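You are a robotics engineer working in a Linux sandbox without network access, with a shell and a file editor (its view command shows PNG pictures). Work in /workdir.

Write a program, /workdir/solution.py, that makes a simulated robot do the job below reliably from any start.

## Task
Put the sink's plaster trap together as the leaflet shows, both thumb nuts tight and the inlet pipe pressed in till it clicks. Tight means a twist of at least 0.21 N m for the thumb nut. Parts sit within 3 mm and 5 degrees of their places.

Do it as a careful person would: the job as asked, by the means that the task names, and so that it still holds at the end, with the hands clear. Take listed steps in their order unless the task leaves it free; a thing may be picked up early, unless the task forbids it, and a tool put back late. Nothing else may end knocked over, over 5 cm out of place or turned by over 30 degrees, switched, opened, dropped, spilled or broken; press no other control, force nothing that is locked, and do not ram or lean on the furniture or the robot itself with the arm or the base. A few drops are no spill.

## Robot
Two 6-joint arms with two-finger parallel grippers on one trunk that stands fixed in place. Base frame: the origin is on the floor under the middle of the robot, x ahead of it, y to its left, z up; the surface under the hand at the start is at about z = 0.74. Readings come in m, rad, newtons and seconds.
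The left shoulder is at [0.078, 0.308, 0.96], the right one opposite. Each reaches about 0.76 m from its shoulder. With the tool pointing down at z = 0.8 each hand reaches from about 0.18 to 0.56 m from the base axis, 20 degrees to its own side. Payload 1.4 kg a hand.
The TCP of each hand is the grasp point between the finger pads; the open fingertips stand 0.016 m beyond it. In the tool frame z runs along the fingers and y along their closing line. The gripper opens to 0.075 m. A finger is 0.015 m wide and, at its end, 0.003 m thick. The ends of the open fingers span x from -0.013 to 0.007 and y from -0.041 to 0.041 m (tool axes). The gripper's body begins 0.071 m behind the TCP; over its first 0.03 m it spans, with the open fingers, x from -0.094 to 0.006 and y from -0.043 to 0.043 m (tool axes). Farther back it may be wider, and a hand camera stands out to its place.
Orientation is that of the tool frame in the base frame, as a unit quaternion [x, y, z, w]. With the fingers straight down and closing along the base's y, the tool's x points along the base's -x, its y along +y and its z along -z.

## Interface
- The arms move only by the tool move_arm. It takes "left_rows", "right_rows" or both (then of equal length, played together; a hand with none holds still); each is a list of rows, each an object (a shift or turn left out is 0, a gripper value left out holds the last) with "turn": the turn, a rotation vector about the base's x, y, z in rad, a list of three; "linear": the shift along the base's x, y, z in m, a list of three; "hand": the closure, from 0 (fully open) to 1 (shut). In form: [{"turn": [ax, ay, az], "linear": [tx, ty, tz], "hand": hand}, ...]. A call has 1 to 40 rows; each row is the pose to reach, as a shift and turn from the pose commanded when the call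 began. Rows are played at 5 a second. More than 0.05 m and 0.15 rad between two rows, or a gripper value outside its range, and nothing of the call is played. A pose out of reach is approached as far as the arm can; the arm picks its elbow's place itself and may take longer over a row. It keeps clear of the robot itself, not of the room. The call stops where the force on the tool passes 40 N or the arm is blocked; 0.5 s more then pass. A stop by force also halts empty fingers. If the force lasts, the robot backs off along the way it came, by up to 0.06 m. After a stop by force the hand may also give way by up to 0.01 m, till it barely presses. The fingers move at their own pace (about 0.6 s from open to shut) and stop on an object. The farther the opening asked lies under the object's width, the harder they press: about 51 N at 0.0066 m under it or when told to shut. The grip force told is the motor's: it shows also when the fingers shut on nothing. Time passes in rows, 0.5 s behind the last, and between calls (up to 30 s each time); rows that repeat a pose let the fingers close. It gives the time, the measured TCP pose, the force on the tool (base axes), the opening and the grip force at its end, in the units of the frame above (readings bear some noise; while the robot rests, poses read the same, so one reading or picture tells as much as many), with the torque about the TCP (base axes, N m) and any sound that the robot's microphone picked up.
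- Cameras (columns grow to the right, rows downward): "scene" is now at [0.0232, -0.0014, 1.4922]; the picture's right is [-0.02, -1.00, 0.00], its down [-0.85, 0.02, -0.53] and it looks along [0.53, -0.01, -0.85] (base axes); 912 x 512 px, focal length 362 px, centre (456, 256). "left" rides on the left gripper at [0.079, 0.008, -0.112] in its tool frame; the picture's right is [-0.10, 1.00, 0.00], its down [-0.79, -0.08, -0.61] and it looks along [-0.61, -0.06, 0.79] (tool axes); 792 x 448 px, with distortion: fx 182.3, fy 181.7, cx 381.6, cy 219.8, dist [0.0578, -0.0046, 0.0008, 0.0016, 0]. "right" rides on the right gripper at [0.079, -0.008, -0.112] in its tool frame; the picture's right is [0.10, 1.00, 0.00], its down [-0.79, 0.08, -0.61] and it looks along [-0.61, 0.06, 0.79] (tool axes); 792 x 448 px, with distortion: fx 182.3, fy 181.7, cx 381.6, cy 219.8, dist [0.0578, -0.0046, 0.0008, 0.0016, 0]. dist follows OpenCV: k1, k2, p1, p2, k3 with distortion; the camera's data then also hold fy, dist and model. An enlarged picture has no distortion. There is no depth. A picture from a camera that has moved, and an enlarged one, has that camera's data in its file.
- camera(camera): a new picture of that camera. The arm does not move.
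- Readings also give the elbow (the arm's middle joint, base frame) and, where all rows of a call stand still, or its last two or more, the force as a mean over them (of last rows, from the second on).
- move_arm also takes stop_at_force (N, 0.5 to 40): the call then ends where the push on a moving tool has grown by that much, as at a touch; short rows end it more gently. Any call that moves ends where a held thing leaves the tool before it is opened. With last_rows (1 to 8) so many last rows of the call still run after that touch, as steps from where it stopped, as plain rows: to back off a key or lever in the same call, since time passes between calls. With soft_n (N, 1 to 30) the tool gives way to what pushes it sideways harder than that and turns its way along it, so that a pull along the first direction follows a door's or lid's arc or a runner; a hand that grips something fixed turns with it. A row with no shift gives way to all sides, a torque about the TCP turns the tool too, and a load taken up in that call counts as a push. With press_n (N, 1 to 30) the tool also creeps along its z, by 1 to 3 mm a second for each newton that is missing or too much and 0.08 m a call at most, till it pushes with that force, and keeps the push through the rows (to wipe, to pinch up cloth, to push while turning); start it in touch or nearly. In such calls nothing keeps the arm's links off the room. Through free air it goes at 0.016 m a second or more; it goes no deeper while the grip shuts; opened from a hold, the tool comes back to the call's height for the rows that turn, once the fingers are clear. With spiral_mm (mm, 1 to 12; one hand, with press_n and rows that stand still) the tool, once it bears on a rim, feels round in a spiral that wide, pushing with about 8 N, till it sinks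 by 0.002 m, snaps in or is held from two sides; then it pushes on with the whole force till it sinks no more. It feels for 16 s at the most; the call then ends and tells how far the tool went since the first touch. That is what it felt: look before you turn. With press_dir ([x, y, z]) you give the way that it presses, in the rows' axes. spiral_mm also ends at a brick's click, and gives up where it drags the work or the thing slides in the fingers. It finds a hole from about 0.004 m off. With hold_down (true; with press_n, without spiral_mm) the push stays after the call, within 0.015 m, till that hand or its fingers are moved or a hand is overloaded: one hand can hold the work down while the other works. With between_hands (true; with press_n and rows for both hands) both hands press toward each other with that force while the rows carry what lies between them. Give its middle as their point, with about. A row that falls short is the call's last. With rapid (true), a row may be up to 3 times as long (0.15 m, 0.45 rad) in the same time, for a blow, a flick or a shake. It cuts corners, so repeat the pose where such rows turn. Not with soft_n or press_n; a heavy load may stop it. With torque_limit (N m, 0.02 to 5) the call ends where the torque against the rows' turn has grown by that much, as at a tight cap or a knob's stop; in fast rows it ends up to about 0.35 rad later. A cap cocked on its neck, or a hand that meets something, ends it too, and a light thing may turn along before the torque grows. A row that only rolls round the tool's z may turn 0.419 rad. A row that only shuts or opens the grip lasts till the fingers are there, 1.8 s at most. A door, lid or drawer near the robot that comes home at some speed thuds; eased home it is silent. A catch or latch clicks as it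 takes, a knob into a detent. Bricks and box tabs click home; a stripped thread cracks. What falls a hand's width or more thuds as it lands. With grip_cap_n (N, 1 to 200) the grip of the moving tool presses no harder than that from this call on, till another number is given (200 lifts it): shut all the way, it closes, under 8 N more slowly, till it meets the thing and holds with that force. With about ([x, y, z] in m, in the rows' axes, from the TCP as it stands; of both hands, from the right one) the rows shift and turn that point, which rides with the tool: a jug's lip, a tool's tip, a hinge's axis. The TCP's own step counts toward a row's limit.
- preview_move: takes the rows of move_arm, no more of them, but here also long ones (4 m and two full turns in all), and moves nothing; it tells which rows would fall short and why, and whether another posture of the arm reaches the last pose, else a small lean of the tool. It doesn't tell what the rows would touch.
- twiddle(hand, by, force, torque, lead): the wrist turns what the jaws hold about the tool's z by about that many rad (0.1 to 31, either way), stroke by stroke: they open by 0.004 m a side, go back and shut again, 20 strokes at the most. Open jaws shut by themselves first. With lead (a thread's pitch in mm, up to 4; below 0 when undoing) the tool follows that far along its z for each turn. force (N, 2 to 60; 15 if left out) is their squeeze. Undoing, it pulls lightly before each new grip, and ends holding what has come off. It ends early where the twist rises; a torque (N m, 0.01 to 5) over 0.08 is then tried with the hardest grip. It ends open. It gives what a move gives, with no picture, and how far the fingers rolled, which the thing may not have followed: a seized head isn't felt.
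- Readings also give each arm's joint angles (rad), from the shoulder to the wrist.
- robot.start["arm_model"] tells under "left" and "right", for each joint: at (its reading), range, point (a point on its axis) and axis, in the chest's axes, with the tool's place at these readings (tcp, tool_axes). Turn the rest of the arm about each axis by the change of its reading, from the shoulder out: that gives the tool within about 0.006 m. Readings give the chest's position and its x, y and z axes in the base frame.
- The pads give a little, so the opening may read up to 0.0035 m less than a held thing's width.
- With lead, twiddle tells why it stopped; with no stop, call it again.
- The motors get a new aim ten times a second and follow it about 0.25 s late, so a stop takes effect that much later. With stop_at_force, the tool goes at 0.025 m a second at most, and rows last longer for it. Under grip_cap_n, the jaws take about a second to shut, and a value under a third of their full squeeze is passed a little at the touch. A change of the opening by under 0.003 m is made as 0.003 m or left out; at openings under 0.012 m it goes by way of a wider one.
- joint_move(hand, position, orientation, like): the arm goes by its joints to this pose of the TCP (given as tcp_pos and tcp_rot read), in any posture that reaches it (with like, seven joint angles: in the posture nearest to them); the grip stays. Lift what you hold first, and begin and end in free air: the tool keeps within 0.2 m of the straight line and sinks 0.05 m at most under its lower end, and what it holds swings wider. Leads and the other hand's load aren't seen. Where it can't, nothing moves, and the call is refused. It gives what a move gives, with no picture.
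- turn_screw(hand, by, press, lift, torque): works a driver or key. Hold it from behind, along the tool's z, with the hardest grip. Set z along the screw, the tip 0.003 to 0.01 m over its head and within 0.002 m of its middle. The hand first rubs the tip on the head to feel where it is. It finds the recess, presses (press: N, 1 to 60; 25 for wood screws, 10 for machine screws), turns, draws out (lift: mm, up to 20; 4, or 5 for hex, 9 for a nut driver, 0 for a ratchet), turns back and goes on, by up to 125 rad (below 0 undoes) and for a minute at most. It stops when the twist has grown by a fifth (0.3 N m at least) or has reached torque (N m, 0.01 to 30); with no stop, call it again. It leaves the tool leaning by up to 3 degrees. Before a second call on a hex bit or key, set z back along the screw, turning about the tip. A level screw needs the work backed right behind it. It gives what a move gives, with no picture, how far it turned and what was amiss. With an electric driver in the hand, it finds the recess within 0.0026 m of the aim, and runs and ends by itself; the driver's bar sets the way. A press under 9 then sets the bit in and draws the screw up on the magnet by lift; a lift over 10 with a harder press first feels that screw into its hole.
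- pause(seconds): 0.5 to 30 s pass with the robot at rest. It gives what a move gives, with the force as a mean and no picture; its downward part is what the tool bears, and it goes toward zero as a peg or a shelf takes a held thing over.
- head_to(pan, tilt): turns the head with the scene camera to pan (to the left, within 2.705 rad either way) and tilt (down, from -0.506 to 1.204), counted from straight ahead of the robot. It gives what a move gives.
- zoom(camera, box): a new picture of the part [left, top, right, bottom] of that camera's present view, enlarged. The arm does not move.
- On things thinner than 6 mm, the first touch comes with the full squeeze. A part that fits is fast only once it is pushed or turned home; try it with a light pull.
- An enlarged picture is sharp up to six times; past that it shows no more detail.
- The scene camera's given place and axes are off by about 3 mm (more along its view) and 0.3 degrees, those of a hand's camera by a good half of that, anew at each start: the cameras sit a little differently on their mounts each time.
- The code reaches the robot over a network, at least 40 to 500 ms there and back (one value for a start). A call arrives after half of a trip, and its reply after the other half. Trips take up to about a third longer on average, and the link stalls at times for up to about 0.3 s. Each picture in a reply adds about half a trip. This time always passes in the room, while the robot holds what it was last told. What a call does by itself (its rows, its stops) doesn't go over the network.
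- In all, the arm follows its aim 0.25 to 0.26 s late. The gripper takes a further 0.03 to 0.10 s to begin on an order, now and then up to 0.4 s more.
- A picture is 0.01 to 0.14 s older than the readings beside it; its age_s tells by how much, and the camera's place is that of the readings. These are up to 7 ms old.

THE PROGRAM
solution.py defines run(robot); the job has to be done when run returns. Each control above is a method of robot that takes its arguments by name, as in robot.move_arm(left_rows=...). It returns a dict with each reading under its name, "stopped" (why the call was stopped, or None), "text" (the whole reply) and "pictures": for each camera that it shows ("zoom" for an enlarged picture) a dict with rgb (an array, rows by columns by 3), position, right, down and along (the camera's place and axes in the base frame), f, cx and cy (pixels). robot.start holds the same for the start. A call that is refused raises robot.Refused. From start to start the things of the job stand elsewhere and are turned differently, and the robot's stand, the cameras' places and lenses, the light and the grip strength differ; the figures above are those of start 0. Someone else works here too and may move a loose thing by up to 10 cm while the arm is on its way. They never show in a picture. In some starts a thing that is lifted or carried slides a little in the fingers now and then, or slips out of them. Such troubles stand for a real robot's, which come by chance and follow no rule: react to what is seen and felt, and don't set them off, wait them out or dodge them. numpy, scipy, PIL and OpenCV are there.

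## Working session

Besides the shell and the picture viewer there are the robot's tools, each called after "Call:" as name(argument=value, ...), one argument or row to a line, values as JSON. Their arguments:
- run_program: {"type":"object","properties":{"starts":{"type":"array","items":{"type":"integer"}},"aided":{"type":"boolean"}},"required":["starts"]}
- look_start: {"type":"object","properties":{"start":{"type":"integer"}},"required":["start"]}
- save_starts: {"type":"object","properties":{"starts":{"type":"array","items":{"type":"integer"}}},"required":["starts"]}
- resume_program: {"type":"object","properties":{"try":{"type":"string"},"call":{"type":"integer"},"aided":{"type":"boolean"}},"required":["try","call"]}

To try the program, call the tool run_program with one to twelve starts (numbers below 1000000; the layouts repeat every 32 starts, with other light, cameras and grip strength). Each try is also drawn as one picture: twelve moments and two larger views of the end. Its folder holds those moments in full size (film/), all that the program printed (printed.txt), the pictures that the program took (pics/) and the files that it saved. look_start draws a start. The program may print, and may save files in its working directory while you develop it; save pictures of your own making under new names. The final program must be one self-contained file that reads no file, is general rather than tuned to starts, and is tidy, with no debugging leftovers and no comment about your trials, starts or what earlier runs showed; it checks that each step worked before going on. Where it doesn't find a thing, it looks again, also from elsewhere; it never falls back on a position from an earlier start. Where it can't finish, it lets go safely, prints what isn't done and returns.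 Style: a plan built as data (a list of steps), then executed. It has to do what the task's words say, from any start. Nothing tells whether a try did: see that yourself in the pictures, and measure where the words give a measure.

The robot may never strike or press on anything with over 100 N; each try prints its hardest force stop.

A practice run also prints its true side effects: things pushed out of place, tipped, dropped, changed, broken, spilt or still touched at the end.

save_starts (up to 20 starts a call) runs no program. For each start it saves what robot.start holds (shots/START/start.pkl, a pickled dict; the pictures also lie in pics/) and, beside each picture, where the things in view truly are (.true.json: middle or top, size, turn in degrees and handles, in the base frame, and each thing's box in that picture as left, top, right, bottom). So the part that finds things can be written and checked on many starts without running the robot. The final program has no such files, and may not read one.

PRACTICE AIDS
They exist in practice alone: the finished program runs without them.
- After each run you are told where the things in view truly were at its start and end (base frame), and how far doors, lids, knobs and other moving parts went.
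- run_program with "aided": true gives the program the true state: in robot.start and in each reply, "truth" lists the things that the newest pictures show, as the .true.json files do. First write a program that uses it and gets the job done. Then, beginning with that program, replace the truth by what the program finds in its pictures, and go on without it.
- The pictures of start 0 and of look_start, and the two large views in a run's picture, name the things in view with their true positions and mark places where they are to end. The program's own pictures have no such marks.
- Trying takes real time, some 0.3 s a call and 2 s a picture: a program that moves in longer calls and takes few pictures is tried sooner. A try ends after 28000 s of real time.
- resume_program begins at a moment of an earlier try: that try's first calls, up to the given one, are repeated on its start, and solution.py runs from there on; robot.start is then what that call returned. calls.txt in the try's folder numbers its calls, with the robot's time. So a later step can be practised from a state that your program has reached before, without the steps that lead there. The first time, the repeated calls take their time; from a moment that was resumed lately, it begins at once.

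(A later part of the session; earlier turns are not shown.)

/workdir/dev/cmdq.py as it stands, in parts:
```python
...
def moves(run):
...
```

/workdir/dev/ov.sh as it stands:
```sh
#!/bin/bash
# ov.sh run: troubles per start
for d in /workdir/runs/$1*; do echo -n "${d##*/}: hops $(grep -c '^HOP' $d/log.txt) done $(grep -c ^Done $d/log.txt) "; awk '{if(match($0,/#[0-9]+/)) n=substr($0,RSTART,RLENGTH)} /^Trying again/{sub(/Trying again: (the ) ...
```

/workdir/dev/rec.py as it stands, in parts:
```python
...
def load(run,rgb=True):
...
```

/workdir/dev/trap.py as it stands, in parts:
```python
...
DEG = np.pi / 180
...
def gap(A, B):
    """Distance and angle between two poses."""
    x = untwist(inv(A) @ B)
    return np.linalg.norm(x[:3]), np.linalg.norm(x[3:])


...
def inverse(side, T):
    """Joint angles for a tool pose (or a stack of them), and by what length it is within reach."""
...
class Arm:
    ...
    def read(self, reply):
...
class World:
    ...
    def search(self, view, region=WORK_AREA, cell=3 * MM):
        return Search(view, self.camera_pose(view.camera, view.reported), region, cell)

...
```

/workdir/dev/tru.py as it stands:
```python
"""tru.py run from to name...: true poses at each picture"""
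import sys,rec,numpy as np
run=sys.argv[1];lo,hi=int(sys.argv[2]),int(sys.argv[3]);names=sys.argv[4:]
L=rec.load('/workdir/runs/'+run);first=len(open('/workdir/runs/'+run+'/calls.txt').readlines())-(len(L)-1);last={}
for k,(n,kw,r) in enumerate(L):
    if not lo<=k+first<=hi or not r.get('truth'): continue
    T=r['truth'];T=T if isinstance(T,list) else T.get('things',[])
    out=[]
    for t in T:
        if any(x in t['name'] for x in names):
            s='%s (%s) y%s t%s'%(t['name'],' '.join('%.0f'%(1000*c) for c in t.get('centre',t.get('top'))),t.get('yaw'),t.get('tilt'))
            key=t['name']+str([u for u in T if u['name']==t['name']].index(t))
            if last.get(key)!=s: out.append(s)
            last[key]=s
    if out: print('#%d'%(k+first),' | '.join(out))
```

```bash
cd /workdir/dev; ./ov.sh 039; for r in 039_start107 039_start102; do echo == $r; grep -E "anchor" ../runs/$r/log.txt | head -4 | cut -c1-170;  awk '/^HOP.*weir/{h=1; print substr($0,1,110)} /^HOP.*(tank|lid|basket|pipe|nut) /{h=0} /TAKE/{t=1} /ENTER/{t=0} /TROUBLE/{print; t=0} h&&t&&/(slide|shake|grip|bear) #/{print}' ../runs/$r/log.txt | sed 's/  */ /g' | cut -c1-120; done
```

```text
039_start102: hops 7 done 3 | #116 yellow weir does not go in. | #184 blue weir does not go in. 
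039_start107: hops 13 done 2 | #107 yellow weir does not go in. | #132 fingers miss the blue weir. | #182 blue weir does not go in. | #236 green weir is not in the fingers. | #253 green weir is not in the fingers. | #260 there is no way to bring the green weir to its place. | #280 fingers miss the green weir. | #287 left arm does not reach the place. | #312 fingers miss the green weir. | #318 there is no way to bring the green weir to its place. 
== 039_start107
anchor #2 l at [ 184.5  457.2 1038. ] err [-5.4 -6.5 -1.5] behind [-0.4  0.7 -0.9 -0.2 -0.6 -0.4] lead [0. 0. 0. 0. 0. 0.]
anchor #4 r at [ 189.3 -462.9 1040.1] err [-0.6  0.8  0.6] behind [-0.  -0.2  0.3  0.4 -0.   0.5] lead [0. 0. 0. 0. 0. 0.]
anchor #26 l at [ 162.   464.8 1041.4] err [-0.6 -0.6  0. ] behind [ 0.  -0.4 -0.2  0.7 -0.3 -0.4] lead [ 0.2  0.1 -0.4  0.3  0.2  0. ]
anchor #31 r at [ 197.3 -467.  1048. ] err [ 1.4 -2.8  7.5] behind [-0.1 -0.4  0.4  0.1 -0.2  0.2] lead [-0.   0.3 -0.5 -0.   0.   0.1]
HOP left yellow weir skew 30 take(648.9 45.9 808.4 y-92.0 t60.3) q[ 17. 66. 60. -2. 58. -42.] spare 42 -> 
 slide #49 l at [651.3 44.9 833. ] err [ 0.4 -1.2 4.7] F [0.5 0.6 1.5] w 45.0
 shake #50 l at [650.9 45.4 828.4] err [ 0.1 -0.5 0. ] F [-1.7 0.4 -0.6] w 45.0
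 slide #52 l at [652.6 44.7 814.3] err [ 1.6 -1.4 5.8] F [-1.6 1.5 2.3] w 45.0
 shake #53 l at [651.1 44.7 808.9] err [ 0.2 -1.3 0.5] F [-1.3 0.1 0.6] w 45.0
 grip #54 l at [648.3 43.1 808.9] err [-2.7 -3. 0.4] F [-1.1 2.9 1.5] w 10.7
 bear #55 l at [650.7 46. 809.3] err [-0.4 -0.2 0.5] F [-0.9 1. -0.5] w 10.6
 bear #56 l at [650.6 46.1 809.5] err [-0.5 0. 0.1] F [ 0.9 -0.3 -0.9] w 10.6
 bear #57 l at [651.9 45.9 810.2] err [ 0.9 -0.2 0.7] F [ 0.7 0.4 -2.2] w 10.6
 bear #58 l at [652.9 45.5 811.9] err [ 1.8 -0.6 1.7] F [ 6.2 -2.7 -6.3] w 10.5
 bear #59 l at [645.3 43.8 809.8] err [0. 0. 0.] F [-2.9 2.6 0.3] w 9.4 STOP stopped in row 3 (left hand): the arm was b
 bear #60 l at [643. 39.6 815.2] err [0. 0. 0.] F [-11.2 3.6 0.2] w 8.7 STOP stopped in row 6 (left hand): the arm was b
 bear #61 l at [ 743.5 67. 1035.1] err [ 92.2 20.7 219.8] F [ 8. -2.6 0.4] w 3.7
 TROUBLE enter the yellow weir does not go in
HOP left yellow weir skew 42 take(160.7 463.6 1036.1 y52.4 t43.6) q[-26. 2. 98. 95. 131. 36.] spare 135 -
HOP left blue weir skew 36 take(688.0 45.8 813.7 y-91.9 t71.3) q[ 15. 76. 47. -12. 55. -29.] spare 6 -> sea
 slide #127 l at [689.8 47.6 837.1] err [0.1 1.3 1.8] F [ 4.1 -2. 0.7] w 44.7
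 slide #129 l at [690.5 45.6 820.9] err [ 0.7 -1. 5.5] F [-6.8 1.3 2.8] w 44.7
 slide #130 l at [687.6 46.8 818. ] err [ -2. 0.5 -11.8] F [ 5.4 -0.6 -2.2] w 44.7
 slide #131 l at [690.6 45.9 817.3] err [ 1. -0.4 2.5] F [-3.6 1. 1.1] w 44.7
 grip #132 l at [694.3 44.5 825.6] err [ 4.4 -2. 10.3] F [-2.4 -0.1 1.7] w 0.0
 TROUBLE take the fingers miss the blue weir
HOP left blue weir skew 39 take(693.2 45.2 815.0 y-83.3 t63.7) q[ 16. 79. 34. 6. 62. -33.] spare -7 -> se
 slide #140 l at [689. 46.8 833.9] err [ 0.2 1. -0.1] F [-1.6 0.1 2.4] w 45.0
 slide #142 l at [689.1 45.8 816.2] err [ 0.1 -0.5 2.4] F [ 0.6 -0.7 2.4] w 45.0
 grip #143 l at [686.4 44.5 814.6] err [-2.7 -2.4 1.4] F [-0.7 1.5 2.6] w 11.0
 bear #144 l at [687.8 46.1 814.1] err [-1.4 -1.1 -0.3] F [-8.7 3. 1.2] w 10.9
 bear #145 l at [687.8 46.5 814.3] err [-1.3 -0.7 0.5] F [-1.7 0.6 0.5] w 10.8
 bear #146 l at [690. 46.4 815.3] err [ 0.9 -0.8 1.3] F [-3.7 0.1 -2.8] w 10.8
 bear #147 l at [683.5 43.6 813.4] err [0. 0. 0.] F [-4.2 2. 0.6] w 10.0 STOP stopped in row 3 (left hand): the arm was 
 bear #148 l at [740.4 62.2 911. ] err [51.2 14.5 98.3] F [ 6.5 -0.8 -3.4] w 3.7
 TROUBLE enter the blue weir does not go in
HOP left blue weir skew 42 take(161.3 461.6 1032.2 y52.8 t43.7) q[-25. 0. 100. 92. 131. 37.] spare 142 -> 
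HOP right green weir skew 39 take(727.0 -47.0 795.7 y90.2 t58.8) q[ 18. 81. 33. 9. 69. -43.] spare 7 -> s
 slide #220 r at [733.1 -49.8 818.6] err [ 3.7 -2.5 2.3] F [3.9 0.1 0.7] w 44.7
 slide #221 r at [731.4 -48.3 830.8] err [ 2.1 -1.2 -0.3] F [ 2.6 0.8 -2. ] w 44.7
 slide #222 r at [729.5 -49. 812.7] err [ 0.2 -1.9 -3.3] F [1.7 1.3 0.7] w 44.7
 slide #224 r at [728.9 -49.2 793. ] err [-0.6 -1.8 -2.9] F [-2.3 -0.3 0.5] w 44.7
 slide #225 r at [730.9 -48.6 810.3] err [ 1.5 -1.3 -0.5] F [-7.3 -2.4 -0.4] w 44.7
 slide #226 r at [729.4 -49.9 788.8] err [-0.1 -2.5 -7. ] F [3. 1.3 0.3] w 44.7
 slide #227 r at [731.3 -47.2 816.5] err [1.9 0. 5.7] F [-1. -0.3 -1.8] w 44.7
 slide #228 r at [730.7 -47. 802.6] err [1.3 0.2 6.7] F [-7.5 -2.9 2.3] w 44.7
 slide #229 r at [733.9 -45.9 830.5] err [ 4.5 1.3 19.7] F [-9.6 -2.8 2. ] w 44.7
 slide #230 r at [729.3 -46.8 796.6] err [0. 0.4 0.8] F [3.1 1.5 1.4] w 44.7
 grip #231 r at [724.5 -42.4 800.3] err [-4.8 4.8 4.4] F [-10.5 -4.2 4.2] w 7.7
 bear #232 r at [725.3 -47.2 798.3] err [-4.1 0.1 -2. ] F [ 5.9 1.2 -0.7] w 7.6
 bear #233 r at [725.5 -48.1 798. ] err [-3.9 -0.8 -0.3] F [-9.2 -1.4 2.1] w 7.6
 bear #234 r at [726.6 -48.6 800. ] err [-2.7 -1.4 2. ] F [-17.6 -3.3 0.4] w 7.6
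 bear #235 r at [720.9 -46. 798.4] err [0. 0. 0.] F [-9.9 -2.3 -1.4] w 6.6 STOP stopped in row 4 (right hand): the arm w
 bear #236 r at [802.5 -83.5 951.2] err [0. 0. 0.] F [-3. -0.9 -1.2] w 0.0 STOP stopped in row 6 (right hand): the held 
 TROUBLE lift the green weir is not in the fingers
HOP right green weir skew 42 take(722.4 -30.3 795.0 y94.9 t63.6) q[ 21. 76. 46. -7. 74. -42.] spare 21 -> 
 slide #246 r at [724.2 -31.9 812.4] err [-2.1 -0.6 -3.3] F [2.7 1.8 0.7] w 45.0
 slide #248 r at [727.9 -32.2 796.7] err [ 1.3 -0.9 1. ] F [-12.5 -4.8 2.3] w 45.0
 grip #249 r at [725. -28.1 798. ] err [-1.9 3.7 2.3] F [-8.2 -3.3 4.4] w 9.3
 bear #250 r at [726. -29.6 800.5] err [-1.1 2.5 2.5] F [ 2. 1.1 -0.2] w 9.1
 bear #251 r at [725.8 -29.8 801. ] err [-1.1 2. 0.5] F [-0.3 1.1 -1.6] w 9.0
 bear #252 r at [722.3 -27.6 799.5] err [0. 0. 0.] F [3.6 0.6 1.6] w 8.3 STOP stopped in row 3 (right hand): the arm was
 bear #253 r at [772.7 -49.9 878.3] err [0. 0. 0.] F [ 3.2 0.9 -0.6] w 0.0 STOP stopped in row 5 (right hand): the held 
 TROUBLE lift the green weir is not in the fingers
HOP left green weir skew 27 take(672.1 104.3 795.3 y-78.2 t61.4) q[ 14. 65. 66. -12. 71. -35.] spare 53 -> 
 slide #273 l at [684.8 100.7 820.6] err [ 1.6 -0.5 3.1] F [-7.1 1.2 0.3] w 44.7
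 slide #275 l at [685.4 101. 799.5] err [ 1.9 -0.9 3.3] F [-3.5 0.8 0.9] w 44.7
 slide #276 l at [682.4 102.5 799.2] err [ -1. 0.5 -11.8] F [ 5.1 -1.4 -2.1] w 44.7
 slide #277 l at [687.3 100.6 803.4] err [ 3.8 -1.4 7.4] F [-4.9 1.1 1. ] w 44.7
 slide #278 l at [680.9 102.9 796.3] err [ -2.5 0.9 -14.6] F [ 5.1 -0.7 -0.9] w 44.7
 slide #279 l at [685.1 102.4 798.3] err [1.7 0.4 2.4] F [-1.4 0. 2.4] w 44.7
 grip #280 l at [685.1 102.5 794.9] err [ 1.6 0.5 -1.1] F [ 1.1 -0.2 0.8] w 0.0
 TROUBLE take the fingers miss the green weir
HOP left green weir skew 42 take(713.3 102.5 798.1 y-81.4 t63.9) q[ 14. 76. 45. -5. 72. -35.] spare 4 -> s
 TROUBLE slide the left arm does not reach the place
HOP right green weir skew 42 take(726.4 -5.7 800.0 y98.6 t66.9) q[ 22. 80. 40. -7. 73. -40.] spare 14 -> s
 slide #309 r at [732.4 -12.4 816.4] err [ 0.4 -0.3 1.1] F [-3.5 -1.7 1. ] w 44.7
 slide #311 r at [731.9 -12.2 794.4] err [ 0.1 -0.4 -1. ] F [-1.6 -1. 1.5] w 44.7
 grip #312 r at [733. -10.4 797.7] err [1.3 1.3 2.2] F [-3.8 -2.5 0.7] w 0.0
 TROUBLE take the fingers miss the green weir
== 039_start102
anchor #2 l at [ 190.9  464.6 1040.9] err [1.  0.9 1.4] behind [-0.3 -0.5  0.6  0.1 -0.3 -0.1] lead [0. 0. 0. 0. 0. 0.]
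anchor #4 r at [ 186.5 -460.3 1040. ] err [-3.4  3.4  0.5] behind [-0.5  0.1  0.  -0.1 -0.3 -0.4] lead [0. 0. 0. 0. 0. 0.]
anchor #28 l at [ 195.7  461.2 1041.3] err [-0.1  1.6  1.3] behind [ 0.1 -0.8  0.7  0.5 -0.3  0. ] lead [ 0.2 -0.1  0.   0.2  0.1  0.2]
anchor #33 r at [ 184.3 -460.1 1044.1] err [0.8 0.4 5.2] behind [-0.5  0.  -0.3  0.1 -0.3 -0.1] lead [-0.2  0.3  0.1 -0.2  0.1  0. ]
HOP left yellow weir skew 21 take(652.1 47.5 806.4 y-92.0 t52.3) q[ 17. 64. 58. 14. 56. -51.] spare 39 -> 
 slide #69 l at [651.9 47.6 826.2] err [-2.4 0.4 0.3] F [-2.7 0.8 1.9] w 45.0
 slide #71 l at [653. 48.5 808. ] err [-1.4 1.3 1.9] F [ 4.4 -1.1 1.5] w 45.0
 grip #72 l at [649. 47.4 806.4] err [-5.2 0.3 0.5] F [-5.4 3. 3.8] w 8.0
 bear #73 l at [652. 51. 806.8] err [-2.2 4. 0.6] F [-9. 4.1 2.6] w 7.7
 bear #74 l at [652.7 51.3 807.7] err [-1.6 4.3 1. ] F [-6.3 1.3 0.7] w 7.7
 bear #75 l at [646.7 49.1 806.9] err [0. 0. 0.] F [-0.4 2.9 1.8] w 6.7 STOP stopped in row 3 (left hand): the arm was b
 bear #76 l at [646.2 51.4 809.7] err [0. 0. 0.] F [-4.5 4.3 1.2] w 6.5 STOP stopped in row 6 (left hand): the arm was b
 bear #77 l at [753.7 69.6 945. ] err [ 99.6 22.8 135.7] F [-11.6 3.2 -0.8] w 4.0
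 TROUBLE enter the yellow weir does not go in
HOP left yellow weir skew 42 take(199.7 457.9 1039.4 y52.1 t43.4) q[-26. 4. 94. 97. 130. 35.] spare 124 -
HOP left blue weir skew 24 take(690.9 48.0 814.5 y-91.5 t65.9) q[ 12. 72. 48. 4. 45. -39.] spare 23 -> se
 slide #136 l at [692.7 49.4 835.2] err [-0.3 1. 0.5] F [-5.2 0.4 1.3] w 45.0
 slide #138 l at [696.7 48.6 819.8] err [1.8 0.3 5.6] F [-8.3 1.5 1.1] w 45.0
 slide #139 l at [694.4 48.5 818.5] err [ -0.4 0.3 -10.8] F [ 4.6 -0.5 -2. ] w 45.0
 slide #140 l at [695.1 48. 813.9] err [ 0.3 -0.1 -0.4] F [-5.8 1.5 1.9] w 45.0
 grip #141 l at [687.4 45.3 808.9] err [-7.5 -3. -5.4] F [-6.3 2.9 3.4] w 8.5
 bear #142 l at [691. 49.5 809.5] err [-3.9 1.1 0.7] F [-3.6 2.7 2.2] w 8.5
 bear #143 l at [691.4 49.8 810.1] err [-3.5 1.5 0.6] F [-9.6 2.9 2.8] w 8.5
 bear #144 l at [686.5 47.4 809.5] err [0. 0. 0.] F [ 0.2 1.1 -0.6] w 8.0 STOP stopped in row 3 (left hand): the arm was
 bear #145 l at [686.6 45.2 810.7] err [0. 0. 0.] F [-8.8 0.8 -1.4] w 8.0 STOP stopped in row 6 (left hand): the arm was
 bear #146 l at [772.9 84.6 922.1] err [ 77.9 36.2 111.6] F [ 0.3 1.4 -2.3] w 4.0
 TROUBLE enter the blue weir does not go in
HOP left blue weir skew 42 take(196.0 458.9 1039.6 y51.8 t44.0) q[-25. 2. 97. 95. 131. 36.] spare 131 -> 
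HOP left green weir skew 36 take(729.0 47.0 795.1 y-90.4 t61.9) q[ 16. 82. 31. 8. 62. -40.] spare 6 -> se
 slide #204 l at [733.8 48.3 814.4] err [ 2.1 0.5 -0.6] F [-4.5 0.3 0.7] w 45.0
 slide #206 l at [728.3 51.4 778.9] err [ -3.1 2.3 -17.3] F [10.5 -3.4 -3. ] w 45.0
 slide #207 l at [729.3 49.7 805.7] err [-1.6 1.4 -5.2] F [ 0.4 0.7 -1.9] w 45.0
 slide #208 l at [733.6 48.1 804.4] err [2.9 0.2 8.8] F [0.7 0. 0.2] w 45.0
 slide #209 l at [725.2 50.1 793.4] err [ -5.5 2.3 -17.2] F [-4.1 1. -1.5] w 45.0
 slide #210 l at [729.2 46.7 795.6] err [-1.4 -0.9 0.1] F [-4.8 0. 1. ] w 45.0
 grip #211 l at [725.9 46.3 794. ] err [-4.9 -1.8 -1.7] F [-8.5 4.4 2.2] w 10.3
 bear #212 l at [729.5 49.9 794.8] err [-1.6 1.6 0.7] F [-11. 3.4 2.6] w 10.0
 bear #213 l at [730.6 50.1 795.4] err [-0.4 1.9 0.5] F [ 2.7 -0.1 1.2] w 10.0
 bear #214 l at [731.7 49.9 797.2] err [0.8 1.6 1.8] F [-15.4 4.8 -0.1] w 10.0
 bear #215 l at [767.2 54.3 863.4] err [36.2 5.8 66. ] F [-1. -0.5 -2.1] w 3.7
```

```bash
cd /workdir/dev; python3 - <<'EOF'
import rec,cmdq,glob
from trap import *
np.set_printoptions(precision=1,suppress=True,linewidth=170)
for run in ['039_start107','039_start102']+[d.split('/')[-1] for d in sorted(glob.glob('../runs/038*'))]:
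    prev={}
    for k,s,rows,r in cmdq.moves(run):
        p=cmdq.tcp(r,s)
        if r['stopped']:
            m=re.search(r'row (\d+)',r['stopped']);n=int(m.group(1))
            print(run,k,'rows',len(rows),'stop',n,'lead at row',(rows[n-1]-prev[s])[:3,3]*1000,'%.0f'%(gap(rows[n-1],prev[s])[0]*1000),'%.1f deg'%(gap(rows[n-1],prev[s])[1]/DEG),'prev row %.0f'%(gap(rows[max(n-2,0)],prev[s])[0]*1000),r['stopped'][28:75])
        elif gap(rows[-1],p)[0]>0.035: print(run,k,'   no stop, lead',(rows[-1]-p)[:3,3]*1000,'%.0f'%(gap(rows[-1],p)[0]*1000))
        prev[s]=p
L=rec.load('/workdir/runs/039_start107');print(L[59][2]['stopped']);print(L[236][2]['stopped'])
EOF
python3 tru.py 039_start107 54 61 yellow; python3 tru.py 039_start107 231 237 green
```

```text
039_start107 56    no stop, lead [25.5  9.  25.5] 37
039_start107 57    no stop, lead [38.7  6.3 56. ] 68
039_start107 58    no stop, lead [47.2  2.3 85. ] 97
039_start107 59 rows 3 stop 3 lead at row [ 53.   -3.  113.1] 125 18.9 deg prev row 125 : the arm was blocked; the commanded pose is no
039_start107 60 rows 6 stop 6 lead at row [ 80.    6.5 152.4] 172 28.7 deg prev row 172 : the arm was blocked; the commanded pose is no
039_start107 146    no stop, lead [35.9 16.2 55.7] 68
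039_start107 147 rows 3 stop 3 lead at row [44.7 11.9 95. ] 106 17.0 deg prev row 106 : the arm was blocked; the commanded pose is no
039_start107 148    no stop, lead [ 5.3  4.3 52.9] 53
039_start107 232    no stop, lead [23.1 -8.1 37.6] 45
039_start107 233    no stop, lead [ 31.  -14.8  34.7] 49
039_start107 234    no stop, lead [ 46.8 -18.1  76.9] 92
039_start107 235 rows 4 stop 4 lead at row [ 58.  -21.6 140. ] 153 25.6 deg prev row 153 ): the arm was blocked; the commanded pose is n
039_start107 236 rows 7 stop 6 lead at row [ 73.3 -34.1 164.3] 183 33.9 deg prev row 183 ): the held thing left the tool; the commanded 
039_start107 250    no stop, lead [ 19.3 -13.7  28.6] 37
039_start107 251    no stop, lead [ 21.9 -15.9  33.9] 43
039_start107 252 rows 3 stop 3 lead at row [ 34.7 -15.6  73.2] 82 13.0 deg prev row 82 ): the arm was blocked; the commanded pose is n
039_start107 253 rows 5 stop 5 lead at row [ 49.7 -20.6 102.1] 115 20.5 deg prev row 115 ): the held thing left the tool; the commanded 
039_start102 74    no stop, lead [37.3  6.8 26.4] 46
039_start102 75 rows 3 stop 3 lead at row [53.3  5.6 64.1] 84 16.3 deg prev row 84 : the arm was blocked; the commanded pose is no
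039_start102 76 rows 6 stop 6 lead at row [ 87.7  18.2 113.6] 145 27.5 deg prev row 145 : the arm was blocked; the commanded pose is no
039_start102 142    no stop, lead [31.2 16.1 11.7] 37
039_start102 143    no stop, lead [42.1 23.2 25.6] 54
039_start102 144 rows 3 stop 3 lead at row [58.1 27.  66.7] 92 19.9 deg prev row 92 : the arm was blocked; the commanded pose is no
039_start102 145 rows 6 stop 6 lead at row [ 80.4  35.6 123.8] 152 30.0 deg prev row 152 : the arm was blocked; the commanded pose is no
039_start102 146    no stop, lead [-2.3 -3.2 42.3] 42
039_start102 213    no stop, lead [24.1 12.3 26.1] 38
039_start102 214    no stop, lead [34.1 11.  61.6] 71
038_start102 114    no stop, lead [ 8.3  6.6 87.6] 88
038_start107 50    no stop, lead [ 9.7  2.8 92.5] 93
038_start130 73 rows 17 stop 15 lead at row [  6.3  -0.3 104.4] 105 2.4 deg prev row 101 ): the held thing left the tool; the commanded 
038_start43 52    no stop, lead [11.9  3.7 91.8] 93
038_start43 53    no stop, lead [-18.4  17.2 -64.1] 69
038_start43 69 rows 17 stop 17 lead at row [ -4.3   3.3 106.4] 107 1.9 deg prev row 106 ): the force on the tool passed its limit at 40
038_start43 101    no stop, lead [12.6 -6.9 86.7] 88
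038_start98 136 rows 17 stop 16 lead at row [ -3.2 -10.5  97.5] 98 3.0 deg prev row 95 d): the held thing left the tool; the commanded
stopped in row 3 (left hand): the arm was blocked; the commanded pose is now the measured one
stopped in row 6 (right hand): the held thing left the tool; the commanded pose is now the measured one
#54 middle yellow weir (658 -2 779) y-179.0 t5 | yellow pot (902 100 754) y-168.0 t0
#56 middle yellow weir (658 -3 779) y-179.0 t5
#59 middle yellow weir (656 -4 780) y-180.0 t10
#60 middle yellow weir (654 -10 785) y-179.0 t13
#61 middle yellow weir (790 25 1037) y-128.0 t56
#231 low green weir (736 11 777) y180.0 t12
#232 low green weir (736 11 778) y180.0 t12
#234 low green weir (736 11 778) y180.0 t11
#235 low green weir (734 11 778) y180.0 t16
#236 low green weir (738 17 774) y-180.0 t6
```

```bash
cd /workdir/dev; python3 - <<'EOF'
import rec,cmdq,glob
from trap import *
np.set_printoptions(precision=1,suppress=True,linewidth=170)
for run in ['039_start107','039_start102']:
    for k,s,rows,r in cmdq.moves(run):
        p=cmdq.tcp(r,s)
        if not r['stopped'] and gap(rows[-1],p)[0]>0.045: print(run,k,'no stop %.0f %.1f'%(gap(rows[-1],p)[0]*1000,gap(rows[-1],p)[1]/DEG),(inverse(s,rows[-1])[0]-inverse(s,p)[0])/DEG,inverse(s,rows[-1])[1]*1000)
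        if r['stopped'] and 'blocked' in r['stopped']: print(run,k,'BLOCKED',(inverse(s,rows[-1])[0]-inverse(s,prev)[0])/DEG,inverse(s,rows[-1])[1]*1000)
        prev=p
def tr(r,name):
    T=r.get('truth') or [];T=T if isinstance(T,list) else T.get('things',[])
    return [(np.round(np.array(t['centre'])*1000),t['yaw'],t['tilt']) for t in T if name in t['name'] and 'weir' in t['name']]
for d in sorted(glob.glob('../runs/037*')):
    L=rec.load(d);log=open(d+'/log.txt').read().split('\n');n=0
    for i,l in enumerate(log):
        m=re.search(r'#(\d+)',l)
        if m: n=int(m.group(1))
        if l.startswith('HOP'): hop=l[:40]
        m=re.search('TROUBLE lift the (\w+) weir is not in',l)
        if m and 'start130' not in d or (m and n<100):
            print(d[-8:],hop,n,[tr(L[j][2],m.group(1)) for j in (n-1,n,n+1)],L[n-1][2].get('left_grip_width'),L[n-1][2].get('right_grip_width'),(L[n][2]['stopped'] or '')[:18])
EOF
```

```text
039_start107 57 no stop 68 11.5 [-0.5 -2.5 -1.4 -6.9  4.2  0.5] 30.16566653240155
039_start107 58 no stop 97 15.3 [-0.5 -3.8 -2.2 -9.   3.8  0.5] 29.01977735151379
039_start107 59 BLOCKED [ -0.4  -5.1  -2.9 -10.8   2.9   0.5] 27.916076038222382
039_start107 60 BLOCKED [ -1.   -5.5  -3.8 -19.4   6.5   2.2] 27.262983711972886
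039_start107 146 no stop 68 12.3 [-0.9 -2.5 -0.2 -7.7  5.1 -0.8] 20.512857823028476
039_start107 147 BLOCKED [ -0.8  -4.4  -1.  -10.2   4.8  -0.9] 19.54815349784733
039_start107 148 no stop 53 6.3 [-0.3 -4.3  1.7 -2.8  0.2 -1.7] 18.15658577047935
039_start107 233 no stop 49 10.7 [-0.6 -0.1 -1.2 -7.3  5.5 -0.8] 3.8232905892469082
039_start107 234 no stop 92 17.7 [ -1.   -1.3  -2.2 -12.1   6.3  -1.4] 3.238853909488082
039_start107 235 BLOCKED [ -1.3  -4.3  -3.2 -16.    6.9  -2. ] 2.7601206814533708
039_start107 252 BLOCKED [-1.1 -2.9 -1.2 -7.6  4.1 -1.1] 6.523358235844823
039_start102 74 no stop 46 10.5 [-0.4 -0.6 -0.1 -9.1  4.6  0.8] 25.463836343427637
039_start102 75 BLOCKED [ -0.7  -2.4  -1.3 -12.    4.5   0.4] 23.874438186561875
039_start102 76 BLOCKED [ -1.5  -3.8  -2.3 -20.9   8.9   2.7] 22.553370817492702
039_start102 143 no stop 54 13.5 [-1.1 -0.5 -0.2 -8.8  7.7 -1.1] 15.82966560480681
039_start102 144 BLOCKED [ -1.5  -2.2  -1.3 -12.7   8.3  -1.7] 14.661581182021767
039_start102 145 BLOCKED [ -1.7  -4.7  -2.6 -18.3  12.5  -1.2] 13.182301977430534
039_start102 214 no stop 71 13.0 [ -0.6  -3.2   1.5 -10.4   4.3  -0.1] 3.8515120225945942
start102 HOP left blue weir skew 24 take(691.9 47 98 [[(array([698.,  10., 765.]), -156.0, 90)], [(array([698.,  10., 765.]), -156.0, 90)], [(array([698.,  10., 765.]), -156.0, 90)]] 0.0 0.0377 
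start107 HOP left yellow weir skew 30 take(649.0  55 [[(array([660.,   5., 779.]), 180.0, 0)], [(array([660.,   5., 779.]), 180.0, 0)], [(array([660.,   5., 779.]), 180.0, 0)]] 0.0 0.0377 
start107 HOP left yellow weir skew 30 take(649.3  71 [[(array([680.,   9., 783.]), -180.0, 42)], [(array([680.,   9., 783.]), -180.0, 42)], [(array([680.,   9., 783.]), -180.0, 42)]] 0.0 0.0377 
start107 HOP left blue weir skew 36 take(693.9 45 113 [[(array([703., -15., 784.]), -180.0, 6)], [(array([703., -15., 784.]), -180.0, 6)], [(array([703., -15., 784.]), -180.0, 6)]] 0.0 0.0377 
start134 HOP right blue weir skew 30 take(695.3 - 99 [[(array([724.,  -3., 786.]), -180.0, 44)], [(array([724.,  -3., 786.]), -180.0, 44)], [(array([724.,  -3., 786.]), -180.0, 44)]] 0.0138 0.0 
_start43 HOP left yellow weir skew 27 take(654.6  54 [[(array([680.,   1., 783.]), 180.0, 42)], [(array([680.,   1., 783.]), 180.0, 42)], [(array([680.,   1., 783.]), 180.0, 42)]] 0.0 0.0376 
_start75 HOP right blue weir skew 30 take(689.4 - 78 [[(array([667., -58., 757.]), 90.0, 90)], [(array([667., -58., 757.]), 90.0, 90)], [(array([667., -58., 757.]), 90.0, 90)]] 0.04 0.0 
_start98 HOP left yellow weir skew 18 take(657.6  73 [[(array([637.,   0., 762.]), 0.0, 109)], [(array([609.,  -7., 742.]), 0.0, 90)], [(array([609.,  -7., 742.]), 0.0, 90)]] 0.0 0.0376 <stdin>:19: SyntaxWarning: invalid escape sequence '\w'
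```

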